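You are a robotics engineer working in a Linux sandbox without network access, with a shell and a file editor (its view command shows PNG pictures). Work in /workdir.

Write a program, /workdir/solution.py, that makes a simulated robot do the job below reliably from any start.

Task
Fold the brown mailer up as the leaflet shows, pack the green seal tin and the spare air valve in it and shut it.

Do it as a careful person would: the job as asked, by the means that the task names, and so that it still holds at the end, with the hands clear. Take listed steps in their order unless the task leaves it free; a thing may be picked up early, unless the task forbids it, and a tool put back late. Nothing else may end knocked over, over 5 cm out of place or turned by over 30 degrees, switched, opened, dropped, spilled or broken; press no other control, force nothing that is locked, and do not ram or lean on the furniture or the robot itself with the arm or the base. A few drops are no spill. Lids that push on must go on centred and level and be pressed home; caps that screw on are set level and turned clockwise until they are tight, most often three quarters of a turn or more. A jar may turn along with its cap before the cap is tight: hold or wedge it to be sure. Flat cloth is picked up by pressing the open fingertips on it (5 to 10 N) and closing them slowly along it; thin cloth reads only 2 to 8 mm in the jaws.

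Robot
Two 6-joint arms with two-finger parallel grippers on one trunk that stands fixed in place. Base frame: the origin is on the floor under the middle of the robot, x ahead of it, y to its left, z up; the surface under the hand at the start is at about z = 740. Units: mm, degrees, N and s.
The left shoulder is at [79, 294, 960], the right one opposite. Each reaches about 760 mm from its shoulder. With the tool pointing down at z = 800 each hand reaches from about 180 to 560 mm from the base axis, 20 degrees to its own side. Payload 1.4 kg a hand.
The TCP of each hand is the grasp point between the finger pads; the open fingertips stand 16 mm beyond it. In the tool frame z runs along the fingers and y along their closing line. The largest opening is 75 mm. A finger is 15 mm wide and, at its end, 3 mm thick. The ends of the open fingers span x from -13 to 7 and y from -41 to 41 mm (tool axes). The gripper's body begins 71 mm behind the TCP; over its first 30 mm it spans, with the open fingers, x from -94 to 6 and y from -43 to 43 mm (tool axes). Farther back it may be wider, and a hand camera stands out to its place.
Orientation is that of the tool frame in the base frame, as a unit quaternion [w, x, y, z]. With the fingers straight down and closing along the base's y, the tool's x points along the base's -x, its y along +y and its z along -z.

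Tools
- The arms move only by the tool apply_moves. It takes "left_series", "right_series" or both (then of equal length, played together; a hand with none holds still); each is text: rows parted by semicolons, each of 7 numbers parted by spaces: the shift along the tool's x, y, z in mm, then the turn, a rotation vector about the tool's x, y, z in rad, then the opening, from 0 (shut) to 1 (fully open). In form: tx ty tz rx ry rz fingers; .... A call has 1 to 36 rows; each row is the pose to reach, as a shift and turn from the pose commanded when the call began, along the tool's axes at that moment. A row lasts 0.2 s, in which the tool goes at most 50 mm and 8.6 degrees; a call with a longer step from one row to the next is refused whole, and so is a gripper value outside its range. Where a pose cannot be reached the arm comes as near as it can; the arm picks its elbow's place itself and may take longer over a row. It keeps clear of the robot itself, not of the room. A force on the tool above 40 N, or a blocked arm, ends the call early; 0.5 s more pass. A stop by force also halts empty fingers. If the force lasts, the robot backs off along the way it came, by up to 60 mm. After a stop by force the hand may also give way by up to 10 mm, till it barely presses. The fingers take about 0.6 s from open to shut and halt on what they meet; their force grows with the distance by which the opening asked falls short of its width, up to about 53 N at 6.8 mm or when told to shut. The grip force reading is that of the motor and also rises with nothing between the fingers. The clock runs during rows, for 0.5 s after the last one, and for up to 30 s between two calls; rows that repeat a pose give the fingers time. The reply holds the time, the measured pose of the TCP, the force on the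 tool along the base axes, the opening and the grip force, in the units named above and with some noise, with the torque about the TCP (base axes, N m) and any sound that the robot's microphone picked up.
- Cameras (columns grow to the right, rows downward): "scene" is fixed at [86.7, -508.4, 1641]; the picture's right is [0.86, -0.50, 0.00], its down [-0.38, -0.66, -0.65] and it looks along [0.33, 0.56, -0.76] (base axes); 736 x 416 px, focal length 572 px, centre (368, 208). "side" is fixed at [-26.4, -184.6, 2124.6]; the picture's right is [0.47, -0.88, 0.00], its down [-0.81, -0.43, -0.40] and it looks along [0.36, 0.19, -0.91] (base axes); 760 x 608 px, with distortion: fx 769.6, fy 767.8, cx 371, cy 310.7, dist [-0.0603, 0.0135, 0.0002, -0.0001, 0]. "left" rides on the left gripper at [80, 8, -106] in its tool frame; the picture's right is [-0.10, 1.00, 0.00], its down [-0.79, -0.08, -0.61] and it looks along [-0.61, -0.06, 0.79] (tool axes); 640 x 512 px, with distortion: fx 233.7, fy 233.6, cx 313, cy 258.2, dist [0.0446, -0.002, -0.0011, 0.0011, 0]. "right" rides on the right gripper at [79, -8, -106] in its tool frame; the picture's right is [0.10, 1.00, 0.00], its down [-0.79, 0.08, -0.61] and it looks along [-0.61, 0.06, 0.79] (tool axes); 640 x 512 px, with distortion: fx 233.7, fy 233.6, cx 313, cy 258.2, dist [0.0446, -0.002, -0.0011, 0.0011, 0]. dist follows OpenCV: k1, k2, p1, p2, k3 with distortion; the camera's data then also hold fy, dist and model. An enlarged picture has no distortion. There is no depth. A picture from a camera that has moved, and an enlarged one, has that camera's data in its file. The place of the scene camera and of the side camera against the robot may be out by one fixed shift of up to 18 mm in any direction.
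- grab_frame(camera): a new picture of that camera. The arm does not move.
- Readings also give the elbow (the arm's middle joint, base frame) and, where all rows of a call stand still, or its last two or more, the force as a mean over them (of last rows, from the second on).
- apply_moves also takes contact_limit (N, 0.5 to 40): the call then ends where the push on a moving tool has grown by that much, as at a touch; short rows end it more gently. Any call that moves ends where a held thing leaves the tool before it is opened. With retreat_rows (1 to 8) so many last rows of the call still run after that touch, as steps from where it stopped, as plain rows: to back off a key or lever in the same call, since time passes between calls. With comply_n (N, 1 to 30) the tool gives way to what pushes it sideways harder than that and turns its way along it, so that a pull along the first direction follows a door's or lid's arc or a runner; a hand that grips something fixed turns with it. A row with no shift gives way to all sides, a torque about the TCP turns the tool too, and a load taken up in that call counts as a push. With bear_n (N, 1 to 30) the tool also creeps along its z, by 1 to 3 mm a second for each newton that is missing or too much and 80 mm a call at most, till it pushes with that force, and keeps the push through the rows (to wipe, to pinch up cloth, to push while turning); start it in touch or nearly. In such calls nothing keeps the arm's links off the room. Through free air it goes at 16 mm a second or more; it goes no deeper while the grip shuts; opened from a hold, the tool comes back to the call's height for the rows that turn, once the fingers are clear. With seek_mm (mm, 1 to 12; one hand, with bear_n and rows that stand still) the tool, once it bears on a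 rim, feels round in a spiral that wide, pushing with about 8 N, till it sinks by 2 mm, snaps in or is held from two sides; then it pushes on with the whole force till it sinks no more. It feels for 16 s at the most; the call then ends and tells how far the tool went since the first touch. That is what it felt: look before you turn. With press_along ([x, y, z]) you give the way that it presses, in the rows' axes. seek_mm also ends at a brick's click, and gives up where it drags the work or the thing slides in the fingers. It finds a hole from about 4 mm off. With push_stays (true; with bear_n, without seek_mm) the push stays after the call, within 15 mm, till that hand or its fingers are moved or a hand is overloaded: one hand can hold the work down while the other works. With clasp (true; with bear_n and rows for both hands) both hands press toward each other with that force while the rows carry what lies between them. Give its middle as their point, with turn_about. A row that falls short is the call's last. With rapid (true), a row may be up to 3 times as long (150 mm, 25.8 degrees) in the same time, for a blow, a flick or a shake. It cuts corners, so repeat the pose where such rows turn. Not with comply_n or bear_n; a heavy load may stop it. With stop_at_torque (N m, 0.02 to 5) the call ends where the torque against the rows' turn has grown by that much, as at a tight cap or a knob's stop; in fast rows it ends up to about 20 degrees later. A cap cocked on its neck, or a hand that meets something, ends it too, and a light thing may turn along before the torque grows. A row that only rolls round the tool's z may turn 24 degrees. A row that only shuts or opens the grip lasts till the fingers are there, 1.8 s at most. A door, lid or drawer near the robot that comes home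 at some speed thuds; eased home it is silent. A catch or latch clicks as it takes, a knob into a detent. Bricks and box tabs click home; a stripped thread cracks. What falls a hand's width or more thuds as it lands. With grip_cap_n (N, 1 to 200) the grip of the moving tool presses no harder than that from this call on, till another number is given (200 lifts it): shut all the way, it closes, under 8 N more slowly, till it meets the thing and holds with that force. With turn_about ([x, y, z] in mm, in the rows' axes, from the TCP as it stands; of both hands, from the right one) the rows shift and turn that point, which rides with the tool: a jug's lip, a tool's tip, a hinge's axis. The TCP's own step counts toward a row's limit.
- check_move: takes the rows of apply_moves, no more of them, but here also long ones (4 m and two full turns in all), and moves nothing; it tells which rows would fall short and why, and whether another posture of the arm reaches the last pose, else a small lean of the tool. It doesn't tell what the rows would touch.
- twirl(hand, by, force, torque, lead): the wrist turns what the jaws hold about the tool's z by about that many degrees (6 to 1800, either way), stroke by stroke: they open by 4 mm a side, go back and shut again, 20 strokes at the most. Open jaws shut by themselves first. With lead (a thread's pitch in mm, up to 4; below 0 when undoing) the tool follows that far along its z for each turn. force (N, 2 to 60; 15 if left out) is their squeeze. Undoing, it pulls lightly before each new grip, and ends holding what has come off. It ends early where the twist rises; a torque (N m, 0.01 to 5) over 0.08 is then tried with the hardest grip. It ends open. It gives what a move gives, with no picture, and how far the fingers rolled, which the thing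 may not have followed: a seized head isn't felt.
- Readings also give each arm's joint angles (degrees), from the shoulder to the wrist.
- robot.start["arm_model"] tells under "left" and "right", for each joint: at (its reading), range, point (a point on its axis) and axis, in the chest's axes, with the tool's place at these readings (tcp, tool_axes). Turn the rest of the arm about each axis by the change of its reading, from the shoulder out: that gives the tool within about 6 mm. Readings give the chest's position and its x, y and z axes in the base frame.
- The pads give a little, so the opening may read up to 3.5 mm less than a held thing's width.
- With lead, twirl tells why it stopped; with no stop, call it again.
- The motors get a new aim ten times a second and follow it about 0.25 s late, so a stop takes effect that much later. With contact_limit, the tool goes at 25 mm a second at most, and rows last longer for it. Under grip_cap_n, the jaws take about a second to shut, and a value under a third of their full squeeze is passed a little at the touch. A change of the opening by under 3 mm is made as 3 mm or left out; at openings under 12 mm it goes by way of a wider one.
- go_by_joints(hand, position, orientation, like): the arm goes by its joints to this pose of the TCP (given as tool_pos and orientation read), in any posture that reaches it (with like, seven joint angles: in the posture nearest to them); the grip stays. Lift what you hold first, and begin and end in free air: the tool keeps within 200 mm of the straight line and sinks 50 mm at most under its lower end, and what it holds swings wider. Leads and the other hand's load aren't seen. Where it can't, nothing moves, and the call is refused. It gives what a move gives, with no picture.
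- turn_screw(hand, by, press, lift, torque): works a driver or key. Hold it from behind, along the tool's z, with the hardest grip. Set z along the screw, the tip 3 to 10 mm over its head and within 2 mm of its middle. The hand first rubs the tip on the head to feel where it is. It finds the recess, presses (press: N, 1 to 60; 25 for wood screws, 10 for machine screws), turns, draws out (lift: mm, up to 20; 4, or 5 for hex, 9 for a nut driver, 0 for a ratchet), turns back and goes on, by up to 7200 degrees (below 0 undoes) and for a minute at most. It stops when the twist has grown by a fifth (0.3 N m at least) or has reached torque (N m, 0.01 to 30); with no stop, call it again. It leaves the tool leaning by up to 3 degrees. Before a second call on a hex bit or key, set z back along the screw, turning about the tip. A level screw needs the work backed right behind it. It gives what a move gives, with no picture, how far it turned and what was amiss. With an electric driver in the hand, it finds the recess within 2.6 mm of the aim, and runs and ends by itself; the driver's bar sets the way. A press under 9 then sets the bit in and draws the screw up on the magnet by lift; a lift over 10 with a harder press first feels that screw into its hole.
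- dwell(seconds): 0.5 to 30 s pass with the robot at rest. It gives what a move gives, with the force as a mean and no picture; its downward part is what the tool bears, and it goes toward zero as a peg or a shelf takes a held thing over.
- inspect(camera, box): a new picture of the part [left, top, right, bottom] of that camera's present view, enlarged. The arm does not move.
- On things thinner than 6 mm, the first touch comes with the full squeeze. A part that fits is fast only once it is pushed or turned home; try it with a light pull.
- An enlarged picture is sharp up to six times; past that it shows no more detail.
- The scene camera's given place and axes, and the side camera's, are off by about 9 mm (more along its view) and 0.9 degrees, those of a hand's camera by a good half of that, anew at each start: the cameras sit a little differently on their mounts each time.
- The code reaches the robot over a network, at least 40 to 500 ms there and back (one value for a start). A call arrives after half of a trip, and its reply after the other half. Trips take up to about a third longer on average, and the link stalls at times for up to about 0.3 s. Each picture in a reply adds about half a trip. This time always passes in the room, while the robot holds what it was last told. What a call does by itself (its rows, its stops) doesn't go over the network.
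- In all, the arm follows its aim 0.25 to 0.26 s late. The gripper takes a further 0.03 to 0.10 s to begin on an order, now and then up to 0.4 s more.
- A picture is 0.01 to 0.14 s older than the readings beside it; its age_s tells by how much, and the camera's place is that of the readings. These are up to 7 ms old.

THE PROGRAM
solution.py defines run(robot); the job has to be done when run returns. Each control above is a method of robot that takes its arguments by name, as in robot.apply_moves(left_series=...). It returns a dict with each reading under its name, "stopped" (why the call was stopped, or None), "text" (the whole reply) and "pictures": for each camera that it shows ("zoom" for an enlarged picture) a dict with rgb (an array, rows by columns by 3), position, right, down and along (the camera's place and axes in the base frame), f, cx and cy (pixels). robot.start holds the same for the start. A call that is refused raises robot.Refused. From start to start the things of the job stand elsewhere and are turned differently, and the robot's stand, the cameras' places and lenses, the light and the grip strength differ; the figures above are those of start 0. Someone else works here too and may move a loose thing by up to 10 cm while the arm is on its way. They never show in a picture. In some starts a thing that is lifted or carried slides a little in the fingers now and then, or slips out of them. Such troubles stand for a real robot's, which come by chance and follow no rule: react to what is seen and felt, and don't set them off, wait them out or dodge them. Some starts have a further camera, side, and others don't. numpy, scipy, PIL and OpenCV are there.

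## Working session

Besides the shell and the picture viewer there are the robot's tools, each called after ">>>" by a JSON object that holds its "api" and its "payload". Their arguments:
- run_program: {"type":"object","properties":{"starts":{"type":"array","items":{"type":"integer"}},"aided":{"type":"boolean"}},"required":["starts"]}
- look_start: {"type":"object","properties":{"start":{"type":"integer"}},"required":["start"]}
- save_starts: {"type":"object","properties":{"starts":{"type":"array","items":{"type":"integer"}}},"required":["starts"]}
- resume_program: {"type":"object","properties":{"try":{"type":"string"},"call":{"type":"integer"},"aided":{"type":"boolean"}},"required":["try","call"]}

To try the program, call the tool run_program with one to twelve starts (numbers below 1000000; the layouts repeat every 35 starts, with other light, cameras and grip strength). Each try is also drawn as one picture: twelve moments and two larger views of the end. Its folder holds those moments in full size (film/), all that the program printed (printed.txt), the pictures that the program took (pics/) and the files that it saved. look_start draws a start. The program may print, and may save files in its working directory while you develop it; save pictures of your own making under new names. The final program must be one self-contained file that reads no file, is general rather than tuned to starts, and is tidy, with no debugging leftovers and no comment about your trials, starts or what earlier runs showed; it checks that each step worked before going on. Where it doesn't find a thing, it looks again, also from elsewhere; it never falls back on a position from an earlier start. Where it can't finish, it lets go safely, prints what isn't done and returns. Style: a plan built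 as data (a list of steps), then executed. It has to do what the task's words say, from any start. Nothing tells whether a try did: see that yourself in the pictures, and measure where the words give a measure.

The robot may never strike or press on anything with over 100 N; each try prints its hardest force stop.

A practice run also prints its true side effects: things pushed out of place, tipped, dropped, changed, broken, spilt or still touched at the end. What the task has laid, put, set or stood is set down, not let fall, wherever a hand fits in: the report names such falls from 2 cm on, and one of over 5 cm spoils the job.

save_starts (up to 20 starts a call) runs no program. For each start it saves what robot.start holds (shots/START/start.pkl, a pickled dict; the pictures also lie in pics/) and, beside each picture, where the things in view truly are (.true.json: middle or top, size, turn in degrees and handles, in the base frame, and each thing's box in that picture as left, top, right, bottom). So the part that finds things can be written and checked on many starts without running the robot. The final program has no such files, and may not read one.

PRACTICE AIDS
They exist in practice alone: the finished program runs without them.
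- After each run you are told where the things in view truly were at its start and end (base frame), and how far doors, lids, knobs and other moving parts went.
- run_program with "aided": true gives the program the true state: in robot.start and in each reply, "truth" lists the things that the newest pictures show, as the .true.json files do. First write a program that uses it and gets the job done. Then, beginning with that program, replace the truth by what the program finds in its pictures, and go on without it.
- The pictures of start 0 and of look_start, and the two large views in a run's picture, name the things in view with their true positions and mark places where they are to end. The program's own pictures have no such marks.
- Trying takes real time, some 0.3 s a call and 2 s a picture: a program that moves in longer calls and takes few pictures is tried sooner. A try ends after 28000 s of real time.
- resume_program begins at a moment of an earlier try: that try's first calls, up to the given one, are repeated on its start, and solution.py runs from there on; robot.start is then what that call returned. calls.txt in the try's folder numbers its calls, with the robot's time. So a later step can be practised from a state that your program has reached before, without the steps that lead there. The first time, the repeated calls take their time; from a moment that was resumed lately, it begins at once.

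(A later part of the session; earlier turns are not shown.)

>>> {"api": "run_program", "payload": {"starts": [85,86,90,91,94,96,97,99,101,102,103,104]}}

```text
start 85: the program ran to its end; ended at 792 s after 519 calls; force stops 0; side effects: none; picture: runs/159_start85/film.png
truly, at the start (base frame, mm): brown mailer middle [469.0, 28.0, 741.0], turned -122.0 degrees; green seal tin middle [503.0, 329.0, 748.0], turned 103.0 degrees; brown mailer inside top [472.0, 26.0, 743.0], turned -122.0 degrees; spare air valve middle [429.0, -306.0, 749.0], turned 146.0 degrees; brown mailer right inner wall middle [368.0, -134.0, 741.0], turned to -0.0 degrees (shut 90.0, open 0.0); brown mailer right wall top middle [386.0, -106.0, 741.0], turned to -0.0 degrees (shut 90.0, open 0.0); brown mailer right front ear middle [341.0, -25.0, 741.0], turned to -0.0 degrees (shut 90.0, open 0.0); brown mailer right outer wall middle [404.0, -77.0, 741.0], turned to -0.0 degrees (shut 90.0, open 0.0); brown mailer right back ear middle [478.0, -110.0, 741.0], turned to 0.0 degrees (shut 90.0, open 0.0); brown mailer front wall middle [399.0, 71.0, 741.0], turned to 0.0 degrees (shut 90.0, open 0.0); brown mailer left front ear middle [460.0, 166.0, 741.0], turned to -0.0 degrees (shut 90.0, open 0.0); brown mailer back wall middle [539.0, -15.0, 741.0], turned to -0.0 degrees (shut 90.0, open 0.0); brown mailer right lid wing middle [552.0, -146.0, 741.0], turned to 0.0 degrees (shut 90.0, open 0.0); brown mailer left outer wall middle [534.0, 133.0, 741.0], turned to -0.0 degrees (shut 90.0, open 0.0); brown mailer left wall top middle [552.0, 162.0, 741.0], turned to -0.0 degrees (shut 90.0, open 0.0); brown mailer lid middle [607.0, -58.0, 741.0], turned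 to -0.0 degrees (shut 90.0, open 0.0)
truly, at the end (base frame, mm): brown mailer middle [433.0, -7.0, 741.0], turned -110.0 degrees; green seal tin middle [442.0, 18.0, 751.0], turned 82.0 degrees; brown mailer inside top [437.0, -8.0, 743.0], turned -110.0 degrees; spare air valve middle [419.0, -35.0, 752.0], turned 158.0 degrees; brown mailer right wall top middle [402.0, -91.0, 803.0], turned to 84.4 degrees (shut 90.0, open 0.0); brown mailer right outer wall middle [401.0, -94.0, 772.0], turned to 89.6 degrees (shut 90.0, open 0.0); brown mailer right front ear middle [374.0, -81.0, 771.0], turned to 89.4 degrees (shut 90.0, open 0.0); brown mailer right inner wall middle [403.0, -88.0, 774.0], turned to 94.9 degrees (shut 90.0, open 0.0); brown mailer right lid wing middle [406.0, -82.0, 778.0], turned to 94.0 degrees (shut 90.0, open 0.0); brown mailer right back ear middle [428.0, -101.0, 770.0], turned to 89.5 degrees (shut 90.0, open 0.0); brown mailer left front ear middle [437.0, 88.0, 771.0], turned to 89.5 degrees (shut 90.0, open 0.0); brown mailer left wall top middle [464.0, 78.0, 803.0], turned to 80.8 degrees (shut 90.0, open 0.0); brown mailer left outer wall middle [466.0, 81.0, 772.0], turned to 89.6 degrees (shut 90.0, open 0.0); brown mailer left inner wall middle [463.0, 75.0, 774.0], turned to 98.4 degrees (shut 90.0, open 0.0); brown mailer left lid wing middle [462.0, 68.0, 778.0], turned to 94.2 degrees (shut 90.0, open 0.0); brown mailer front wall middle [384.0, 11.0, 772.0], turned to 89.2 degrees (shut 90.0, open 0.0)
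truly, parts that move: brown mailer right inner wall turns from 90 (shut) to 0 (open) degrees: -0 at the start, -0.1 to 110.8 on the way, 94.9 at the end; brown mailer right wall top turns from 90 (shut) to 0 (open) degrees: -0 at the start, -0.1 to 98.9 on the way, 84.4 at the end; brown mailer right front ear turns from 90 (shut) to 0 (open) degrees: -0 at the start, -23.3 to 165.7 on the way, 89.4 at the end; brown mailer right outer wall turns from 90 (shut) to 0 (open) degrees: -0 at the start, -1.8 to 90.4 on the way, 89.6 at the end; brown mailer right back ear turns from 90 (shut) to 0 (open) degrees: 0 at the start, -0.1 to 155.3 on the way, 89.5 at the end; brown mailer front wall turns from 90 (shut) to 0 (open) degrees: 0 at the start, -2.9 to 146.6 on the way, 89.2 at the end; brown mailer left front ear turns from 90 (shut) to 0 (open) degrees: -0 at the start, -23.3 to 165.1 on the way, 89.5 at the end; brown mailer back wall turns from 90 (shut) to 0 (open) degrees: -0 at the start, -0 to 136.7 on the way, 91.2 at the end
The mailer is folded, packed and shut.

start 86: the program ran to its end; ended at 864 s after 555 calls; force stops 0; side effects: none; picture: runs/159_start86/film.png
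truly, at the start (base frame, mm): brown mailer middle [403.0, -91.0, 741.0], turned -87.0 degrees; green seal tin middle [362.0, 218.0, 748.0], turned -40.0 degrees; brown mailer inside top [407.0, -91.0, 743.0], turned -87.0 degrees; spare air valve middle [377.0, -400.0, 749.0], turned -174.0 degrees; brown mailer left front ear middle [316.0, 17.0, 741.0], turned to -0.0 degrees (shut 90.0, open 0.0); brown mailer left wall top middle [394.0, 67.0, 741.0], turned to -0.0 degrees (shut 90.0, open 0.0); brown mailer left inner wall middle [392.0, 100.0, 741.0], turned to -0.0 degrees (shut 90.0, open 0.0); brown mailer left outer wall middle [396.0, 33.0, 741.0], turned to -0.0 degrees (shut 90.0, open 0.0); brown mailer front wall middle [321.0, -96.0, 741.0], turned to 0.0 degrees (shut 90.0, open 0.0); brown mailer left back ear middle [477.0, 26.0, 741.0], turned to 0.0 degrees (shut 90.0, open 0.0); brown mailer back wall middle [485.0, -86.0, 741.0], turned to -0.0 degrees (shut 90.0, open 0.0); brown mailer right front ear middle [329.0, -208.0, 741.0], turned to -0.0 degrees (shut 90.0, open 0.0); brown mailer left lid wing middle [559.0, 22.0, 741.0], turned to 0.0 degrees (shut 90.0, open 0.0); brown mailer right inner wall middle [414.0, -281.0, 741.0], turned to -0.0 degrees (shut 90.0, open 0.0); brown mailer right outer wall middle [410.0, -215.0, 741.0], turned to -0.0 degrees (shut 90.0, open 0.0); brown mailer lid middle [565.0, -82.0, 741.0], turned to -0.0 degrees (shut 90.0, open 0.0)
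truly, at the end (base frame, mm): brown mailer middle [430.0, -10.0, 741.0], turned -111.0 degrees; green seal tin middle [450.0, 6.0, 751.0], turned -52.0 degrees; brown mailer inside top [433.0, -12.0, 743.0], turned -111.0 degrees; spare air valve middle [410.0, -42.0, 752.0], turned 156.0 degrees; brown mailer right wall top middle [397.0, -94.0, 803.0], turned to 82.1 degrees (shut 90.0, open 0.0); brown mailer right outer wall middle [396.0, -97.0, 772.0], turned to 89.6 degrees (shut 90.0, open 0.0); brown mailer right front ear middle [370.0, -84.0, 771.0], turned to 89.5 degrees (shut 90.0, open 0.0); brown mailer right inner wall middle [399.0, -91.0, 774.0], turned to 97.1 degrees (shut 90.0, open 0.0); brown mailer right lid wing middle [402.0, -86.0, 778.0], turned to 94.6 degrees (shut 90.0, open 0.0); brown mailer right back ear middle [424.0, -104.0, 770.0], turned to 89.5 degrees (shut 90.0, open 0.0); brown mailer left front ear middle [434.0, 85.0, 771.0], turned to 89.5 degrees (shut 90.0, open 0.0); brown mailer left wall top middle [462.0, 74.0, 803.0], turned to 83.2 degrees (shut 90.0, open 0.0); brown mailer left outer wall middle [463.0, 77.0, 772.0], turned to 89.6 degrees (shut 90.0, open 0.0); brown mailer left inner wall middle [460.0, 71.0, 774.0], turned to 96.1 degrees (shut 90.0, open 0.0); brown mailer left lid wing middle [459.0, 64.0, 778.0], turned to 95.1 degrees (shut 90.0, open 0.0); brown mailer front wall middle [381.0, 8.0, 772.0], turned to 89.2 degrees (shut 90.0, open 0.0)
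truly, parts that move: brown mailer left front ear turns from 90 (shut) to 0 (open) degrees: -0 at the start, -22.4 to 165.3 on the way, 89.5 at the end; brown mailer left wall top turns from 90 (shut) to 0 (open) degrees: -0 at the start, -0 to 99.3 on the way, 83.2 at the end; brown mailer left inner wall turns from 90 (shut) to 0 (open) degrees: -0 at the start, -0 to 110.6 on the way, 96.1 at the end; brown mailer left outer wall turns from 90 (shut) to 0 (open) degrees: -0 at the start, -1.4 to 90.5 on the way, 89.6 at the end; brown mailer front wall turns from 90 (shut) to 0 (open) degrees: 0 at the start, -2.8 to 146.2 on the way, 89.2 at the end; brown mailer left back ear turns from 90 (shut) to 0 (open) degrees: 0 at the start, -0.2 to 157.3 on the way, 89.5 at the end; brown mailer back wall turns from 90 (shut) to 0 (open) degrees: -0 at the start, -0 to 136.7 on the way, 91.2 at the end; brown mailer right front ear turns from 90 (shut) to 0 (open) degrees: -0 at the start, -22.4 to 164.1 on the way, 89.5 at the end
pack the tin: the tin is not in the jaws
The mailer is folded, packed and shut.

start 90: the program ran to its end; ended at 1048 s after 586 calls; force stops 0; side effects: none; picture: runs/159_start90/film.png
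truly, at the start (base frame, mm): brown mailer middle [322.0, 16.0, 741.0], turned 44.0 degrees; green seal tin middle [316.0, 313.0, 748.0], turned -160.0 degrees; brown mailer inside top [320.0, 19.0, 743.0], turned 44.0 degrees; spare air valve middle [352.0, -162.0, 749.0], turned 9.0 degrees; brown mailer right back ear middle [346.0, 152.0, 741.0], turned to 0.0 degrees (shut 90.0, open 0.0); brown mailer right lid wing middle [283.0, 205.0, 741.0], turned to 0.0 degrees (shut 90.0, open 0.0); brown mailer right wall top middle [435.0, 126.0, 741.0], turned to -0.0 degrees (shut 90.0, open 0.0); brown mailer right outer wall middle [411.0, 103.0, 741.0], turned to -0.0 degrees (shut 90.0, open 0.0); brown mailer right inner wall middle [459.0, 149.0, 741.0], turned to -0.0 degrees (shut 90.0, open 0.0); brown mailer left front ear middle [299.0, -121.0, 741.0], turned to -0.0 degrees (shut 90.0, open 0.0); brown mailer lid middle [209.0, 132.0, 741.0], turned to -0.0 degrees (shut 90.0, open 0.0); brown mailer back wall middle [265.0, 74.0, 741.0], turned to -0.0 degrees (shut 90.0, open 0.0); brown mailer left outer wall middle [234.0, -71.0, 741.0], turned to -0.0 degrees (shut 90.0, open 0.0); brown mailer front wall middle [380.0, -43.0, 741.0], turned to 0.0 degrees (shut 90.0, open 0.0); brown mailer left wall top middle [210.0, -95.0, 741.0], turned to -0.0 degrees (shut 90.0, open 0.0); brown mailer left inner wall middle [186.0, -118.0, 741.0], turned to -0.0 degrees (shut 90.0, open 0.0)
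truly, at the end (base frame, mm): brown mailer middle [427.0, -31.0, 741.0], turned -114.0 degrees; brown mailer inside top [431.0, -32.0, 743.0], turned -114.0 degrees; spare air valve middle [407.0, -60.0, 752.0], turned -23.0 degrees; brown mailer right wall top middle [391.0, -113.0, 803.0], turned to 82.5 degrees (shut 90.0, open 0.0); brown mailer right outer wall middle [389.0, -116.0, 772.0], turned to 89.6 degrees (shut 90.0, open 0.0); brown mailer right front ear middle [364.0, -101.0, 771.0], turned to 89.4 degrees (shut 90.0, open 0.0); brown mailer right inner wall middle [392.0, -110.0, 774.0], turned to 96.8 degrees (shut 90.0, open 0.0); brown mailer right lid wing middle [396.0, -105.0, 778.0], turned to 94.5 degrees (shut 90.0, open 0.0); brown mailer right back ear middle [416.0, -125.0, 770.0], turned to 89.5 degrees (shut 90.0, open 0.0); brown mailer left front ear middle [437.0, 64.0, 771.0], turned to 89.5 degrees (shut 90.0, open 0.0); brown mailer left wall top middle [463.0, 52.0, 803.0], turned to 81.0 degrees (shut 90.0, open 0.0); brown mailer left outer wall middle [465.0, 55.0, 772.0], turned to 89.6 degrees (shut 90.0, open 0.0); brown mailer left inner wall middle [462.0, 48.0, 774.0], turned to 98.2 degrees (shut 90.0, open 0.0); brown mailer front wall middle [379.0, -10.0, 772.0], turned to 89.2 degrees (shut 90.0, open 0.0); brown mailer tuck flap middle [382.0, -11.0, 771.0], turned to 88.1 degrees (shut 90.0, open 0.0); brown mailer lid middle [427.0, -31.0, 800.0], turned to 91.4 degrees (shut 90.0, open 0.0)
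truly, parts that move: brown mailer right back ear turns from 90 (shut) to 0 (open) degrees: 0 at the start, -0.1 to 146.5 on the way, 89.5 at the end; brown mailer right lid wing turns from 90 (shut) to 0 (open) degrees: 0 at the start, 0 to 161.1 on the way, 94.5 at the end; brown mailer right wall top turns from 90 (shut) to 0 (open) degrees: -0 at the start, -0.1 to 98.2 on the way, 82.5 at the end; brown mailer right outer wall turns from 90 (shut) to 0 (open) degrees: -0 at the start, -1.6 to 90.4 on the way, 89.6 at the end; brown mailer right inner wall turns from 90 (shut) to 0 (open) degrees: -0 at the start, -0.1 to 112.2 on the way, 96.8 at the end; brown mailer left front ear turns from 90 (shut) to 0 (open) degrees: -0 at the start, -19.5 to 164.7 on the way, 89.5 at the end; brown mailer lid turns from 90 (shut) to 0 (open) degrees: -0 at the start, -20.1 to 91.4 on the way, 91.4 at the end; brown mailer back wall turns from 90 (shut) to 0 (open) degrees: -0 at the start, -0 to 136.5 on the way, 91.2 at the end
The mailer is folded, packed and shut.

start 91: the program ran to its end; ended at 972 s after 572 calls; force stops 0; side effects: none; picture: runs/159_start91/film.png
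truly, at the start (base frame, mm): brown mailer middle [329.0, 74.0, 741.0], turned -108.0 degrees; green seal tin middle [417.0, 387.0, 748.0], turned -47.0 degrees; brown mailer inside top [333.0, 73.0, 743.0], turned -108.0 degrees; spare air valve middle [565.0, -144.0, 749.0], turned 9.0 degrees; brown mailer left inner wall middle [388.0, 255.0, 741.0], turned to -0.0 degrees (shut 90.0, open 0.0); brown mailer left front ear middle [287.0, 206.0, 741.0], turned to -0.0 degrees (shut 90.0, open 0.0); brown mailer right inner wall middle [270.0, -108.0, 741.0], turned to -0.0 degrees (shut 90.0, open 0.0); brown mailer left wall top middle [378.0, 224.0, 741.0], turned to -0.0 degrees (shut 90.0, open 0.0); brown mailer right lid wing middle [451.0, -76.0, 741.0], turned to 0.0 degrees (shut 90.0, open 0.0); brown mailer right wall top middle [280.0, -76.0, 741.0], turned to -0.0 degrees (shut 90.0, open 0.0); brown mailer left outer wall middle [367.0, 192.0, 741.0], turned to -0.0 degrees (shut 90.0, open 0.0); brown mailer right back ear middle [371.0, -58.0, 741.0], turned to 0.0 degrees (shut 90.0, open 0.0); leaflet middle [626.0, 452.0, 873.0], turned -84.0 degrees
truly, at the end (base frame, mm): brown mailer middle [434.0, -7.0, 741.0], turned -111.0 degrees; green seal tin middle [442.0, 18.0, 751.0], turned -69.0 degrees; brown mailer inside top [438.0, -8.0, 743.0], turned -111.0 degrees; spare air valve middle [421.0, -37.0, 752.0], turned -20.0 degrees; brown mailer right wall top middle [402.0, -91.0, 803.0], turned to 82.9 degrees (shut 90.0, open 0.0); brown mailer right outer wall middle [401.0, -94.0, 772.0], turned to 89.6 degrees (shut 90.0, open 0.0); brown mailer right front ear middle [375.0, -81.0, 771.0], turned to 89.4 degrees (shut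 90.0, open 0.0); brown mailer right inner wall middle [404.0, -88.0, 774.0], turned to 96.3 degrees (shut 90.0, open 0.0); brown mailer right lid wing middle [407.0, -82.0, 778.0], turned to 94.4 degrees (shut 90.0, open 0.0); brown mailer right back ear middle [429.0, -101.0, 770.0], turned to 89.5 degrees (shut 90.0, open 0.0); brown mailer left front ear middle [439.0, 88.0, 771.0], turned to 89.5 degrees (shut 90.0, open 0.0); brown mailer left wall top middle [467.0, 77.0, 803.0], turned to 80.9 degrees (shut 90.0, open 0.0); brown mailer left outer wall middle [468.0, 80.0, 772.0], turned to 89.6 degrees (shut 90.0, open 0.0); brown mailer left inner wall middle [465.0, 74.0, 774.0], turned to 98.3 degrees (shut 90.0, open 0.0); brown mailer left lid wing middle [464.0, 68.0, 778.0], turned to 93.6 degrees (shut 90.0, open 0.0); brown mailer front wall middle [386.0, 12.0, 772.0], turned to 89.2 degrees (shut 90.0, open 0.0)
truly, parts that move: brown mailer left inner wall turns from 90 (shut) to 0 (open) degrees: -0 at the start, -0 to 111.2 on the way, 98.3 at the end; brown mailer left front ear turns from 90 (shut) to 0 (open) degrees: -0 at the start, -20.2 to 165 on the way, 89.5 at the end; brown mailer right inner wall turns from 90 (shut) to 0 (open) degrees: -0 at the start, -0.1 to 110.6 on the way, 96.3 at the end; brown mailer left wall top turns from 90 (shut) to 0 (open) degrees: -0 at the start, -0 to 99.5 on the way, 80.9 at the end; brown mailer right lid wing turns from 90 (shut) to 0 (open) degrees: 0 at the start, 0 to 161 on the way, 94.4 at the end; brown mailer right wall top turns from 90 (shut) to 0 (open) degrees: -0 at the start, -0.1 to 98.4 on the way, 82.9 at the end; brown mailer left outer wall turns from 90 (shut) to 0 (open)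 degrees: -0 at the start, -1.4 to 90.4 on the way, 89.6 at the end; brown mailer right back ear turns from 90 (shut) to 0 (open) degrees: 0 at the start, -0.1 to 150.4 on the way, 89.5 at the end
pack the valve: the valve is not in the jaws
The mailer is folded, packed and shut.

start 94: the program ran to its end; ended at 1058 s after 589 calls; force stops 0; side effects: none; picture: runs/159_start94/film.png
truly, at the start (base frame, mm): brown mailer middle [364.0, 32.0, 741.0], turned 26.0 degrees; green seal tin middle [476.0, 313.0, 748.0], turned -151.0 degrees; brown mailer inside top [363.0, 36.0, 743.0], turned 26.0 degrees; spare air valve middle [350.0, -280.0, 749.0], turned -175.0 degrees; brown mailer left front ear middle [298.0, -89.0, 741.0], turned to -0.0 degrees (shut 90.0, open 0.0); brown mailer right lid wing middle [388.0, 224.0, 741.0], turned to 0.0 degrees (shut 90.0, open 0.0); brown mailer lid middle [294.0, 179.0, 741.0], turned to -0.0 degrees (shut 90.0, open 0.0); brown mailer tuck flap middle [261.0, 248.0, 741.0], turned to -0.0 degrees (shut 90.0, open 0.0); brown mailer back wall middle [329.0, 106.0, 741.0], turned to -0.0 degrees (shut 90.0, open 0.0); brown mailer right back ear middle [431.0, 154.0, 741.0], turned to 0.0 degrees (shut 90.0, open 0.0); brown mailer left outer wall middle [253.0, -22.0, 741.0], turned to -0.0 degrees (shut 90.0, open 0.0); brown mailer front wall middle [400.0, -41.0, 741.0], turned to 0.0 degrees (shut 90.0, open 0.0); brown mailer left wall top middle [222.0, -36.0, 741.0], turned to -0.0 degrees (shut 90.0, open 0.0); brown mailer left inner wall middle [192.0, -50.0, 741.0], turned to -0.0 degrees (shut 90.0, open 0.0); brown mailer left lid wing middle [200.0, 133.0, 741.0], turned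 to 0.0 degrees (shut 90.0, open 0.0); brown mailer right outer wall middle [476.0, 86.0, 741.0], turned to -0.0 degrees (shut 90.0, open 0.0)
truly, at the end (base frame, mm): brown mailer middle [434.0, -26.0, 741.0], turned -114.0 degrees; green seal tin middle [444.0, -1.0, 751.0], turned -173.0 degrees; brown mailer inside top [437.0, -27.0, 743.0], turned -114.0 degrees; spare air valve middle [420.0, -51.0, 752.0], turned 153.0 degrees; brown mailer right wall top middle [398.0, -108.0, 803.0], turned to 87.6 degrees (shut 90.0, open 0.0); brown mailer right outer wall middle [396.0, -111.0, 772.0], turned to 89.5 degrees (shut 90.0, open 0.0); brown mailer right front ear middle [371.0, -96.0, 771.0], turned to 89.4 degrees (shut 90.0, open 0.0); brown mailer right inner wall middle [399.0, -105.0, 773.0], turned to 91.7 degrees (shut 90.0, open 0.0); brown mailer right lid wing middle [403.0, -99.0, 778.0], turned to 95.5 degrees (shut 90.0, open 0.0); brown mailer right back ear middle [424.0, -119.0, 770.0], turned to 89.5 degrees (shut 90.0, open 0.0); brown mailer left front ear middle [443.0, 69.0, 771.0], turned to 89.5 degrees (shut 90.0, open 0.0); brown mailer left wall top middle [470.0, 57.0, 803.0], turned to 81.5 degrees (shut 90.0, open 0.0); brown mailer left outer wall middle [471.0, 60.0, 772.0], turned to 89.6 degrees (shut 90.0, open 0.0); brown mailer left inner wall middle [468.0, 54.0, 774.0], turned to 97.8 degrees (shut 90.0, open 0.0); brown mailer left lid wing middle [467.0, 47.0, 778.0], turned to 95.5 degrees (shut 90.0, open 0.0); brown mailer front wall middle [386.0, -5.0, 772.0], turned to 89.2 degrees (shut 90.0, open 0.0)
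truly, parts that move: brown mailer left front ear turns from 90 (shut) to 0 (open) degrees: -0 at the start, -18.8 to 165.2 on the way, 89.5 at the end; brown mailer right lid wing turns from 90 (shut) to 0 (open) degrees: 0 at the start, 0 to 162.2 on the way, 95.5 at the end; brown mailer lid turns from 90 (shut) to 0 (open) degrees: -0 at the start, -20.9 to 91.5 on the way, 91.5 at the end; brown mailer tuck flap turns from 90 (shut) to 0 (open) degrees: -0 at the start, -0.9 to 124.4 on the way, 88.1 at the end; brown mailer back wall turns from 90 (shut) to 0 (open) degrees: -0 at the start, -0 to 136.5 on the way, 91.2 at the end; brown mailer right back ear turns from 90 (shut) to 0 (open) degrees: 0 at the start, -0.1 to 154.2 on the way, 89.5 at the end; brown mailer left outer wall turns from 90 (shut) to 0 (open) degrees: -0 at the start, -1.4 to 90.4 on the way, 89.6 at the end; brown mailer front wall turns from 90 (shut) to 0 (open) degrees: 0 at the start, -4 to 144.8 on the way, 89.2 at the end
The mailer is folded, packed and shut.

start 96: the program ran to its end; ended at 443 s after 252 calls; force stops 0; side effects: none; picture: runs/159_start96/film.png
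truly, at the start (base frame, mm): brown mailer middle [412.0, -95.0, 741.0], turned -125.0 degrees; green seal tin middle [382.0, 186.0, 748.0], turned 98.0 degrees; brown mailer inside top [415.0, -97.0, 743.0], turned -125.0 degrees; spare air valve middle [428.0, -342.0, 749.0], turned -18.0 degrees; brown mailer right inner wall middle [304.0, -252.0, 741.0], turned to -0.0 degrees (shut 90.0, open 0.0); brown mailer right back ear middle [414.0, -233.0, 741.0], turned to 0.0 degrees (shut 90.0, open 0.0); brown mailer right wall top middle [322.0, -224.0, 741.0], turned to -0.0 degrees (shut 90.0, open 0.0); brown mailer right outer wall middle [342.0, -197.0, 741.0], turned to -0.0 degrees (shut 90.0, open 0.0); brown mailer left front ear middle [410.0, 44.0, 741.0], turned to -0.0 degrees (shut 90.0, open 0.0); brown mailer right lid wing middle [486.0, -273.0, 741.0], turned to 0.0 degrees (shut 90.0, open 0.0); brown mailer front wall middle [345.0, -48.0, 741.0], turned to 0.0 degrees (shut 90.0, open 0.0); brown mailer right front ear middle [282.0, -141.0, 741.0], turned to -0.0 degrees (shut 90.0, open 0.0); brown mailer left outer wall middle [483.0, 7.0, 741.0], turned to -0.0 degrees (shut 90.0, open 0.0); brown mailer left wall top middle [502.0, 35.0, 741.0], turned to -0.0 degrees (shut 90.0, open 0.0); brown mailer back wall middle [480.0, -141.0, 741.0], turned to -0.0 degrees (shut 90.0, open 0.0); brown mailer left inner wall middle [521.0, 62.0, 741.0], turned to -0.0 degrees (shut 90.0, open 0.0)
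truly, at the end (base frame, mm): brown mailer middle [403.0, -141.0, 741.0], turned -86.0 degrees; green seal tin middle [396.0, 282.0, 748.0], turned 99.0 degrees; brown mailer inside top [407.0, -140.0, 743.0], turned -86.0 degrees; spare air valve middle [385.0, -434.0, 749.0], turned 0.0 degrees; brown mailer right front ear middle [353.0, -257.0, 770.0], turned to -9.3 degrees (shut 90.0, open 0.0); brown mailer front wall middle [349.0, -145.0, 772.0], turned to 85.4 degrees (shut 90.0, open 0.0); brown mailer right outer wall middle [412.0, -264.0, 742.0], turned to 0.5 degrees (shut 90.0, open 0.0); brown mailer right wall top middle [414.0, -298.0, 742.0], turned to 0.0 degrees (shut 90.0, open 0.0); brown mailer right back ear middle [478.0, -248.0, 766.0], turned to 0.1 degrees (shut 90.0, open 0.0); brown mailer back wall middle [471.0, -136.0, 767.0], turned to 57.0 degrees (shut 90.0, open 0.0); brown mailer right lid wing middle [523.0, -237.0, 834.0], turned to 0.1 degrees (shut 90.0, open 0.0); brown mailer left front ear middle [365.0, -57.0, 772.0], turned to 100.2 degrees (shut 90.0, open 0.0); brown mailer right inner wall middle [416.0, -331.0, 742.0], turned to -0.1 degrees (shut 90.0, open 0.0); brown mailer lid middle [515.0, -133.0, 834.0], turned to -1.1 degrees (shut 90.0, open 0.0); brown mailer left back ear middle [445.0, -50.0, 778.0], turned to 95.6 degrees (shut 90.0, open 0.0); brown mailer tuck flap middle [558.0, -130.0, 898.0], turned to 0.0 degrees (shut 90.0, open 0.0)
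truly, parts that move: brown mailer right inner wall turns from 90 (shut) to 0 (open) degrees: -0 at the start, -0.1 to -0 on the way, -0.1 at the end; brown mailer right back ear turns from 90 (shut) to 0 (open) degrees: 0 at the start, -0.1 to 0.1 on the way, 0.1 at the end; brown mailer right wall top turns from 90 (shut) to 0 (open) degrees: -0 at the start, -0.1 to -0 on the way, 0 at the end; brown mailer right outer wall turns from 90 (shut) to 0 (open) degrees: -0 at the start, -1.5 to 0.8 on the way, 0.5 at the end; brown mailer left front ear turns from 90 (shut) to 0 (open) degrees: -0 at the start, -22.7 to 167.8 on the way, 100.2 at the end; brown mailer right lid wing turns from 90 (shut) to 0 (open) degrees: 0 at the start, 0 to 0.1 on the way, 0.1 at the end; brown mailer front wall turns from 90 (shut) to 0 (open) degrees: 0 at the start, -1.4 to 146.3 on the way, 85.4 at the end; brown mailer right front ear turns from 90 (shut) to 0 (open) degrees: -0 at the start, -22.7 to -0 on the way, -9.3 at the end
fold the left ears in: the mailer does not look as it should
fold the left ears in: the mailer does not look as it should
fold the left ears in: the mailer does not look as it should
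Not done: fold the left ears in; fold the right ears in; hold both walls upright; raise the right side; roll the right side in and lock it; let go of the half-locked tray; raise the left side; roll the left side in and lock it; let go of the finished tray; pack the valve; pack the tin; fold the right wing; fold the left wing; fold the tuck flap; tuck the flap in; press the lid home

start 97: the program ran to its end; ended at 941 s after 584 calls; force stops 0; side effects: none; picture: runs/159_start97/film.png
truly, at the start (base frame, mm): brown mailer middle [319.0, 9.0, 741.0], turned -111.0 degrees; green seal tin middle [303.0, 305.0, 748.0], turned 34.0 degrees; brown mailer inside top [323.0, 8.0, 743.0], turned -111.0 degrees; spare air valve middle [460.0, -229.0, 749.0], turned 169.0 degrees; brown mailer left front ear middle [284.0, 143.0, 741.0], turned to -0.0 degrees (shut 90.0, open 0.0); brown mailer left outer wall middle [363.0, 125.0, 741.0], turned to -0.0 degrees (shut 90.0, open 0.0); brown mailer left wall top middle [375.0, 157.0, 741.0], turned to -0.0 degrees (shut 90.0, open 0.0); brown mailer left inner wall middle [387.0, 188.0, 741.0], turned to -0.0 degrees (shut 90.0, open 0.0); brown mailer front wall middle [243.0, 38.0, 741.0], turned to 0.0 degrees (shut 90.0, open 0.0); brown mailer left back ear middle [434.0, 86.0, 741.0], turned to 0.0 degrees (shut 90.0, open 0.0); brown mailer back wall middle [396.0, -20.0, 741.0], turned to -0.0 degrees (shut 90.0, open 0.0); brown mailer left lid wing middle [508.0, 49.0, 741.0], turned to 0.0 degrees (shut 90.0, open 0.0); brown mailer right front ear middle [204.0, -67.0, 741.0], turned to -0.0 degrees (shut 90.0, open 0.0); brown mailer right outer wall middle [275.0, -107.0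, 741.0], turned to -0.0 degrees (shut 90.0, open 0.0); brown mailer lid middle [471.0, -48.0, 741.0], turned to -0.0 degrees (shut 90.0, open 0.0); brown mailer right back ear middle [355.0, -124.0, 741.0], turned to 0.0 degrees (shut 90.0, open 0.0)
truly, at the end (base frame, mm): brown mailer middle [331.0, 134.0, 741.0], turned -98.0 degrees; green seal tin middle [303.0, 305.0, 748.0], turned 34.0 degrees; brown mailer inside top [335.0, 134.0, 743.0], turned -98.0 degrees; spare air valve middle [341.0, 92.0, 752.0], turned 172.0 degrees; brown mailer left lid wing middle [395.0, 231.0, 852.0], turned to 1.1 degrees (shut 90.0, open 0.0); brown mailer tuck flap middle [380.0, 128.0, 929.0], turned to 0.0 degrees (shut 90.0, open 0.0); brown mailer left wall top middle [343.0, 224.0, 803.0], turned to 83.5 degrees (shut 90.0, open 0.0); brown mailer lid middle [381.0, 128.0, 852.0], turned to 1.3 degrees (shut 90.0, open 0.0); brown mailer left front ear middle [314.0, 227.0, 771.0], turned to 89.4 degrees (shut 90.0, open 0.0); brown mailer left inner wall middle [342.0, 220.0, 774.0], turned to 95.8 degrees (shut 90.0, open 0.0); brown mailer left outer wall middle [343.0, 227.0, 772.0], turned to 89.6 degrees (shut 90.0, open 0.0); brown mailer left back ear middle [372.0, 220.0, 771.0], turned to 89.4 degrees (shut 90.0, open 0.0); brown mailer front wall middle [280.0, 141.0, 772.0], turned to 89.5 degrees (shut 90.0, open 0.0); brown mailer back wall middle [382.0, 128.0, 772.0], turned to 89.8 degrees (shut 90.0, open 0.0); brown mailer right wall top middle [319.0, 45.0, 803.0], turned to 87.4 degrees (shut 90.0, open 0.0); brown mailer right lid wing middle [368.0, 24.0, 853.0], turned to -1.3 degrees (shut 90.0, open 0.0)
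truly, parts that move: brown mailer left front ear turns from 90 (shut) to 0 (open) degrees: -0 at the start, -22.5 to 165.3 on the way, 89.4 at the end; brown mailer left outer wall turns from 90 (shut) to 0 (open) degrees: -0 at the start, -1.4 to 90.4 on the way, 89.6 at the end; brown mailer left wall top turns from 90 (shut) to 0 (open) degrees: -0 at the start, -0 to 99.4 on the way, 83.5 at the end; brown mailer left inner wall turns from 90 (shut) to 0 (open) degrees: -0 at the start, -0 to 110.4 on the way, 95.8 at the end; brown mailer front wall turns from 90 (shut) to 0 (open) degrees: 0 at the start, -3.9 to 146.2 on the way, 89.5 at the end; brown mailer left back ear turns from 90 (shut) to 0 (open) degrees: 0 at the start, -0.2 to 154.1 on the way, 89.4 at the end; brown mailer back wall turns from 90 (shut) to 0 (open) degrees: -0 at the start, -0 to 137.2 on the way, 89.8 at the end; brown mailer left lid wing turns from 90 (shut) to 0 (open) degrees: 0 at the start, 0 to 1.4 on the way, 1.1 at the end
pack the valve: the valve is not in the box
pack the valve: the valve can't be taken
pack the valve: the valve is not in view
pack the valve: the valve is not in view
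pack the valve: the valve is not in view
Not done: pack the valve; pack the tin; fold the right wing; fold the left wing; fold the tuck flap; tuck the flap in; press the lid home

start 99: the program ran to its end; ended at 923 s after 589 calls; force stops 0; side effects: none; picture: runs/159_start99/film.png
truly, at the start (base frame, mm): brown mailer middle [479.0, -64.0, 741.0], turned 42.0 degrees; green seal tin middle [459.0, 358.0, 748.0], turned -131.0 degrees; brown mailer inside top [476.0, -61.0, 743.0], turned 42.0 degrees; spare air valve middle [514.0, -292.0, 749.0], turned -132.0 degrees; brown mailer tuck flap middle [318.0, 113.0, 741.0], turned to -0.0 degrees (shut 90.0, open 0.0); brown mailer lid middle [370.0, 56.0, 741.0], turned to -0.0 degrees (shut 90.0, open 0.0); brown mailer left lid wing middle [293.0, -14.0, 741.0], turned to 0.0 degrees (shut 90.0, open 0.0); brown mailer right lid wing middle [447.0, 126.0, 741.0], turned to 0.0 degrees (shut 90.0, open 0.0); brown mailer back wall middle [424.0, -3.0, 741.0], turned to -0.0 degrees (shut 90.0, open 0.0); brown mailer left back ear middle [341.0, -80.0, 741.0], turned to 0.0 degrees (shut 90.0, open 0.0); brown mailer right back ear middle [508.0, 71.0, 741.0], turned to 0.0 degrees (shut 90.0, open 0.0); brown mailer left outer wall middle [387.0, -147.0, 741.0], turned to -0.0 degrees (shut 90.0, open 0.0); brown mailer right outer wall middle [571.0, 19.0, 741.0], turned to -0.0 degrees (shut 90.0, open 0.0); brown mailer left wall top middle [362.0, -170.0, 741.0], turned to -0.0 degrees (shut 90.0, open 0.0); brown mailer right wall top middle [596.0, 42.0, 741.0], turned to -0.0 degrees (shut 90.0, open 0.0); brown mailer left inner wall middle [338.0, -192.0, 741.0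], turned to -0.0 degrees (shut 90.0, open 0.0)
truly, at the end (base frame, mm): brown mailer middle [440.0, -4.0, 741.0], turned -110.0 degrees; green seal tin middle [450.0, 19.0, 751.0], turned -155.0 degrees; brown mailer inside top [444.0, -6.0, 743.0], turned -110.0 degrees; spare air valve middle [423.0, -34.0, 752.0], turned 156.0 degrees; brown mailer right wall top middle [409.0, -89.0, 803.0], turned to 82.5 degrees (shut 90.0, open 0.0); brown mailer right outer wall middle [408.0, -92.0, 772.0], turned to 89.6 degrees (shut 90.0, open 0.0); brown mailer right front ear middle [381.0, -79.0, 771.0], turned to 89.5 degrees (shut 90.0, open 0.0); brown mailer right inner wall middle [410.0, -85.0, 774.0], turned to 96.8 degrees (shut 90.0, open 0.0); brown mailer right lid wing middle [413.0, -80.0, 778.0], turned to 94.7 degrees (shut 90.0, open 0.0); brown mailer right back ear middle [435.0, -99.0, 770.0], turned to 89.5 degrees (shut 90.0, open 0.0); brown mailer left front ear middle [444.0, 90.0, 771.0], turned to 89.5 degrees (shut 90.0, open 0.0); brown mailer left wall top middle [471.0, 80.0, 803.0], turned to 83.2 degrees (shut 90.0, open 0.0); brown mailer left outer wall middle [473.0, 83.0, 772.0], turned to 89.6 degrees (shut 90.0, open 0.0); brown mailer left inner wall middle [470.0, 77.0, 774.0], turned to 96.1 degrees (shut 90.0, open 0.0); brown mailer left lid wing middle [469.0, 70.0, 778.0], turned to 95.0 degrees (shut 90.0, open 0.0); brown mailer front wall middle [391.0, 14.0, 772.0], turned to 89.2 degrees (shut 90.0, open 0.0)
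truly, parts that move: brown mailer tuck flap turns from 90 (shut) to 0 (open) degrees: -0 at the start, -0.5 to 124.8 on the way, 88.1 at the end; brown mailer lid turns from 90 (shut) to 0 (open) degrees: -0 at the start, -23.3 to 91.5 on the way, 91.4 at the end; brown mailer left lid wing turns from 90 (shut) to 0 (open) degrees: 0 at the start, 0 to 162.3 on the way, 95 at the end; brown mailer right lid wing turns from 90 (shut) to 0 (open) degrees: 0 at the start, 0 to 162.2 on the way, 94.7 at the end; brown mailer back wall turns from 90 (shut) to 0 (open) degrees: -0 at the start, -0 to 136.5 on the way, 91.2 at the end; brown mailer left back ear turns from 90 (shut) to 0 (open) degrees: 0 at the start, -0.2 to 158.6 on the way, 89.5 at the end; brown mailer right back ear turns from 90 (shut) to 0 (open) degrees: 0 at the start, -0.1 to 153.5 on the way, 89.5 at the end; brown mailer left outer wall turns from 90 (shut) to 0 (open) degrees: -0 at the start, -1.3 to 90.4 on the way, 89.6 at the end
The mailer is folded, packed and shut.

start 101: the program ran to its end; ended at 1003 s after 555 calls; force stops 0; side effects: none; picture: runs/159_start101/film.png
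truly, at the start (base frame, mm): brown mailer middle [419.0, -37.0, 741.0], turned 47.0 degrees; green seal tin middle [404.0, 312.0, 748.0], turned -4.0 degrees; brown mailer inside top [416.0, -34.0, 743.0], turned 47.0 degrees; spare air valve middle [396.0, -347.0, 749.0], turned 24.0 degrees; brown mailer lid middle [301.0, 74.0, 741.0], turned to -0.0 degrees (shut 90.0, open 0.0); brown mailer right lid wing middle [372.0, 150.0, 741.0], turned to 0.0 degrees (shut 90.0, open 0.0); brown mailer tuck flap middle [244.0, 126.0, 741.0], turned to -0.0 degrees (shut 90.0, open 0.0); brown mailer back wall middle [359.0, 19.0, 741.0], turned to -0.0 degrees (shut 90.0, open 0.0); brown mailer right back ear middle [437.0, 100.0, 741.0], turned to 0.0 degrees (shut 90.0, open 0.0); brown mailer left lid wing middle [229.0, -3.0, 741.0], turned to 0.0 degrees (shut 90.0, open 0.0); brown mailer left back ear middle [284.0, -65.0, 741.0], turned to 0.0 degrees (shut 90.0, open 0.0); brown mailer right outer wall middle [504.0, 54.0, 741.0], turned to -0.0 degrees (shut 90.0, open 0.0); brown mailer right wall top middle [527.0, 78.0, 741.0], turned to -0.0 degrees (shut 90.0, open 0.0); brown mailer right inner wall middle [549.0, 102.0, 741.0], turned to -0.0 degrees (shut 90.0, open 0.0); brown mailer left outer wall middle [335.0, -128.0, 741.0], turned to -0.0 degrees (shut 90.0, open 0.0); brown mailer front wall middle [479.0, -93.0, 741.0], turned to 0.0 degrees (shut 90.0, open 0.0)
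truly, at the end (base frame, mm): brown mailer middle [431.0, -3.0, 741.0], turned -110.0 degrees; green seal tin middle [442.0, 20.0, 751.0], turned -21.0 degrees; brown mailer inside top [435.0, -5.0, 743.0], turned -110.0 degrees; spare air valve middle [418.0, -35.0, 752.0], turned -19.0 degrees; brown mailer right wall top middle [401.0, -88.0, 803.0], turned to 83.5 degrees (shut 90.0, open 0.0); brown mailer right outer wall middle [399.0, -91.0, 772.0], turned to 89.6 degrees (shut 90.0, open 0.0); brown mailer right front ear middle [373.0, -78.0, 771.0], turned to 89.4 degrees (shut 90.0, open 0.0); brown mailer right inner wall middle [402.0, -85.0, 774.0], turned to 95.7 degrees (shut 90.0, open 0.0); brown mailer right lid wing middle [405.0, -79.0, 778.0], turned to 94.6 degrees (shut 90.0, open 0.0); brown mailer right back ear middle [427.0, -98.0, 770.0], turned to 89.5 degrees (shut 90.0, open 0.0); brown mailer left front ear middle [435.0, 91.0, 771.0], turned to 89.5 degrees (shut 90.0, open 0.0); brown mailer left wall top middle [462.0, 81.0, 803.0], turned to 81.1 degrees (shut 90.0, open 0.0); brown mailer left outer wall middle [463.0, 84.0, 772.0], turned to 89.6 degrees (shut 90.0, open 0.0); brown mailer left inner wall middle [461.0, 78.0, 774.0], turned to 98.1 degrees (shut 90.0, open 0.0); brown mailer left lid wing middle [460.0, 71.0, 778.0], turned to 95.0 degrees (shut 90.0, open 0.0); brown mailer front wall middle [383.0, 14.0, 772.0], turned to 89.2 degrees (shut 90.0, open 0.0)
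truly, parts that move: brown mailer lid turns from 90 (shut) to 0 (open) degrees: -0 at the start, -20.9 to 91.5 on the way, 91.5 at the end; brown mailer right lid wing turns from 90 (shut) to 0 (open) degrees: 0 at the start, 0 to 161.3 on the way, 94.6 at the end; brown mailer tuck flap turns from 90 (shut) to 0 (open) degrees: -0 at the start, -0.8 to 126.7 on the way, 88.1 at the end; brown mailer back wall turns from 90 (shut) to 0 (open) degrees: -0 at the start, -0 to 136.2 on the way, 91.2 at the end; brown mailer right back ear turns from 90 (shut) to 0 (open) degrees: 0 at the start, -0.1 to 156.5 on the way, 89.5 at the end; brown mailer left lid wing turns from 90 (shut) to 0 (open) degrees: 0 at the start, 0 to 161.8 on the way, 95 at the end; brown mailer left back ear turns from 90 (shut) to 0 (open) degrees: 0 at the start, -0.1 to 157.1 on the way, 89.5 at the end; brown mailer right outer wall turns from 90 (shut) to 0 (open) degrees: -0 at the start, -1.4 to 90.4 on the way, 89.6 at the end
The mailer is folded, packed and shut.

start 102: the program ran to its end; ended at 898 s after 589 calls; force stops 0; side effects: none; picture: runs/159_start102/film.png
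truly, at the start (base frame, mm): brown mailer middle [468.0, 74.0, 741.0], turned -65.0 degrees; green seal tin middle [494.0, 482.0, 748.0], turned -166.0 degrees; brown mailer inside top [471.0, 76.0, 743.0], turned -65.0 degrees; spare air valve middle [664.0, -114.0, 749.0], turned -169.0 degrees; brown mailer left inner wall middle [386.0, 247.0, 741.0], turned to -0.0 degrees (shut 90.0, open 0.0); brown mailer left wall top middle [400.0, 217.0, 741.0], turned to -0.0 degrees (shut 90.0, open 0.0); brown mailer right front ear middle [443.0, -62.0, 741.0], turned to -0.0 degrees (shut 90.0, open 0.0)
truly, at the end (base frame, mm): brown mailer middle [440.0, -15.0, 741.0], turned -112.0 degrees; green seal tin middle [449.0, 11.0, 751.0], turned 173.0 degrees; brown mailer inside top [444.0, -16.0, 743.0], turned -112.0 degrees; spare air valve middle [420.0, -42.0, 752.0], turned 157.0 degrees; brown mailer right wall top middle [406.0, -98.0, 803.0], turned to 84.1 degrees (shut 90.0, open 0.0); brown mailer right outer wall middle [404.0, -101.0, 772.0], turned to 89.6 degrees (shut 90.0, open 0.0); brown mailer right front ear middle [379.0, -87.0, 771.0], turned to 89.4 degrees (shut 90.0, open 0.0); brown mailer right inner wall middle [407.0, -94.0, 774.0], turned to 95.2 degrees (shut 90.0, open 0.0); brown mailer right lid wing middle [411.0, -89.0, 778.0], turned to 94.9 degrees (shut 90.0, open 0.0); brown mailer right back ear middle [432.0, -109.0, 770.0], turned to 89.5 degrees (shut 90.0, open 0.0); brown mailer left front ear middle [447.0, 80.0, 771.0], turned to 89.5 degrees (shut 90.0, open 0.0); brown mailer left wall top middle [474.0, 69.0, 803.0], turned to 80.5 degrees (shut 90.0, open 0.0); brown mailer left outer wall middle [475.0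, 72.0, 772.0], turned to 89.6 degrees (shut 90.0, open 0.0); brown mailer left inner wall middle [473.0, 65.0, 774.0], turned to 98.7 degrees (shut 90.0, open 0.0); brown mailer left lid wing middle [472.0, 59.0, 778.0], turned to 94.2 degrees (shut 90.0, open 0.0); brown mailer front wall middle [392.0, 5.0, 772.0], turned to 89.2 degrees (shut 90.0, open 0.0)
truly, parts that move: brown mailer left inner wall turns from 90 (shut) to 0 (open) degrees: -0 at the start, -0 to 111.8 on the way, 98.7 at the end; brown mailer left wall top turns from 90 (shut) to 0 (open) degrees: -0 at the start, -0 to 98.8 on the way, 80.5 at the end; brown mailer right front ear turns from 90 (shut) to 0 (open) degrees: -0 at the start, -22.8 to 164.9 on the way, 89.4 at the end; brown mailer left front ear turns from 90 (shut) to 0 (open) degrees: -0 at the start, -22.8 to 165.5 on the way, 89.5 at the end; brown mailer left outer wall turns from 90 (shut) to 0 (open) degrees: -0 at the start, -2.8 to 90.5 on the way, 89.6 at the end; brown mailer left back ear turns from 90 (shut) to 0 (open) degrees: 0 at the start, -0.3 to 157.5 on the way, 89.5 at the end; brown mailer front wall turns from 90 (shut) to 0 (open) degrees: 0 at the start, -5.1 to 146.4 on the way, 89.2 at the end; brown mailer back wall turns from 90 (shut) to 0 (open) degrees: -0 at the start, -0 to 137.3 on the way, 91.2 at the end
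pack the tin: the tin is not in the jaws
The mailer is folded, packed and shut.

start 103: the program ran to its end; ended at 827 s after 543 calls; force stops 1, the hardest at 40 N; side effects: none; picture: runs/159_start103/film.png
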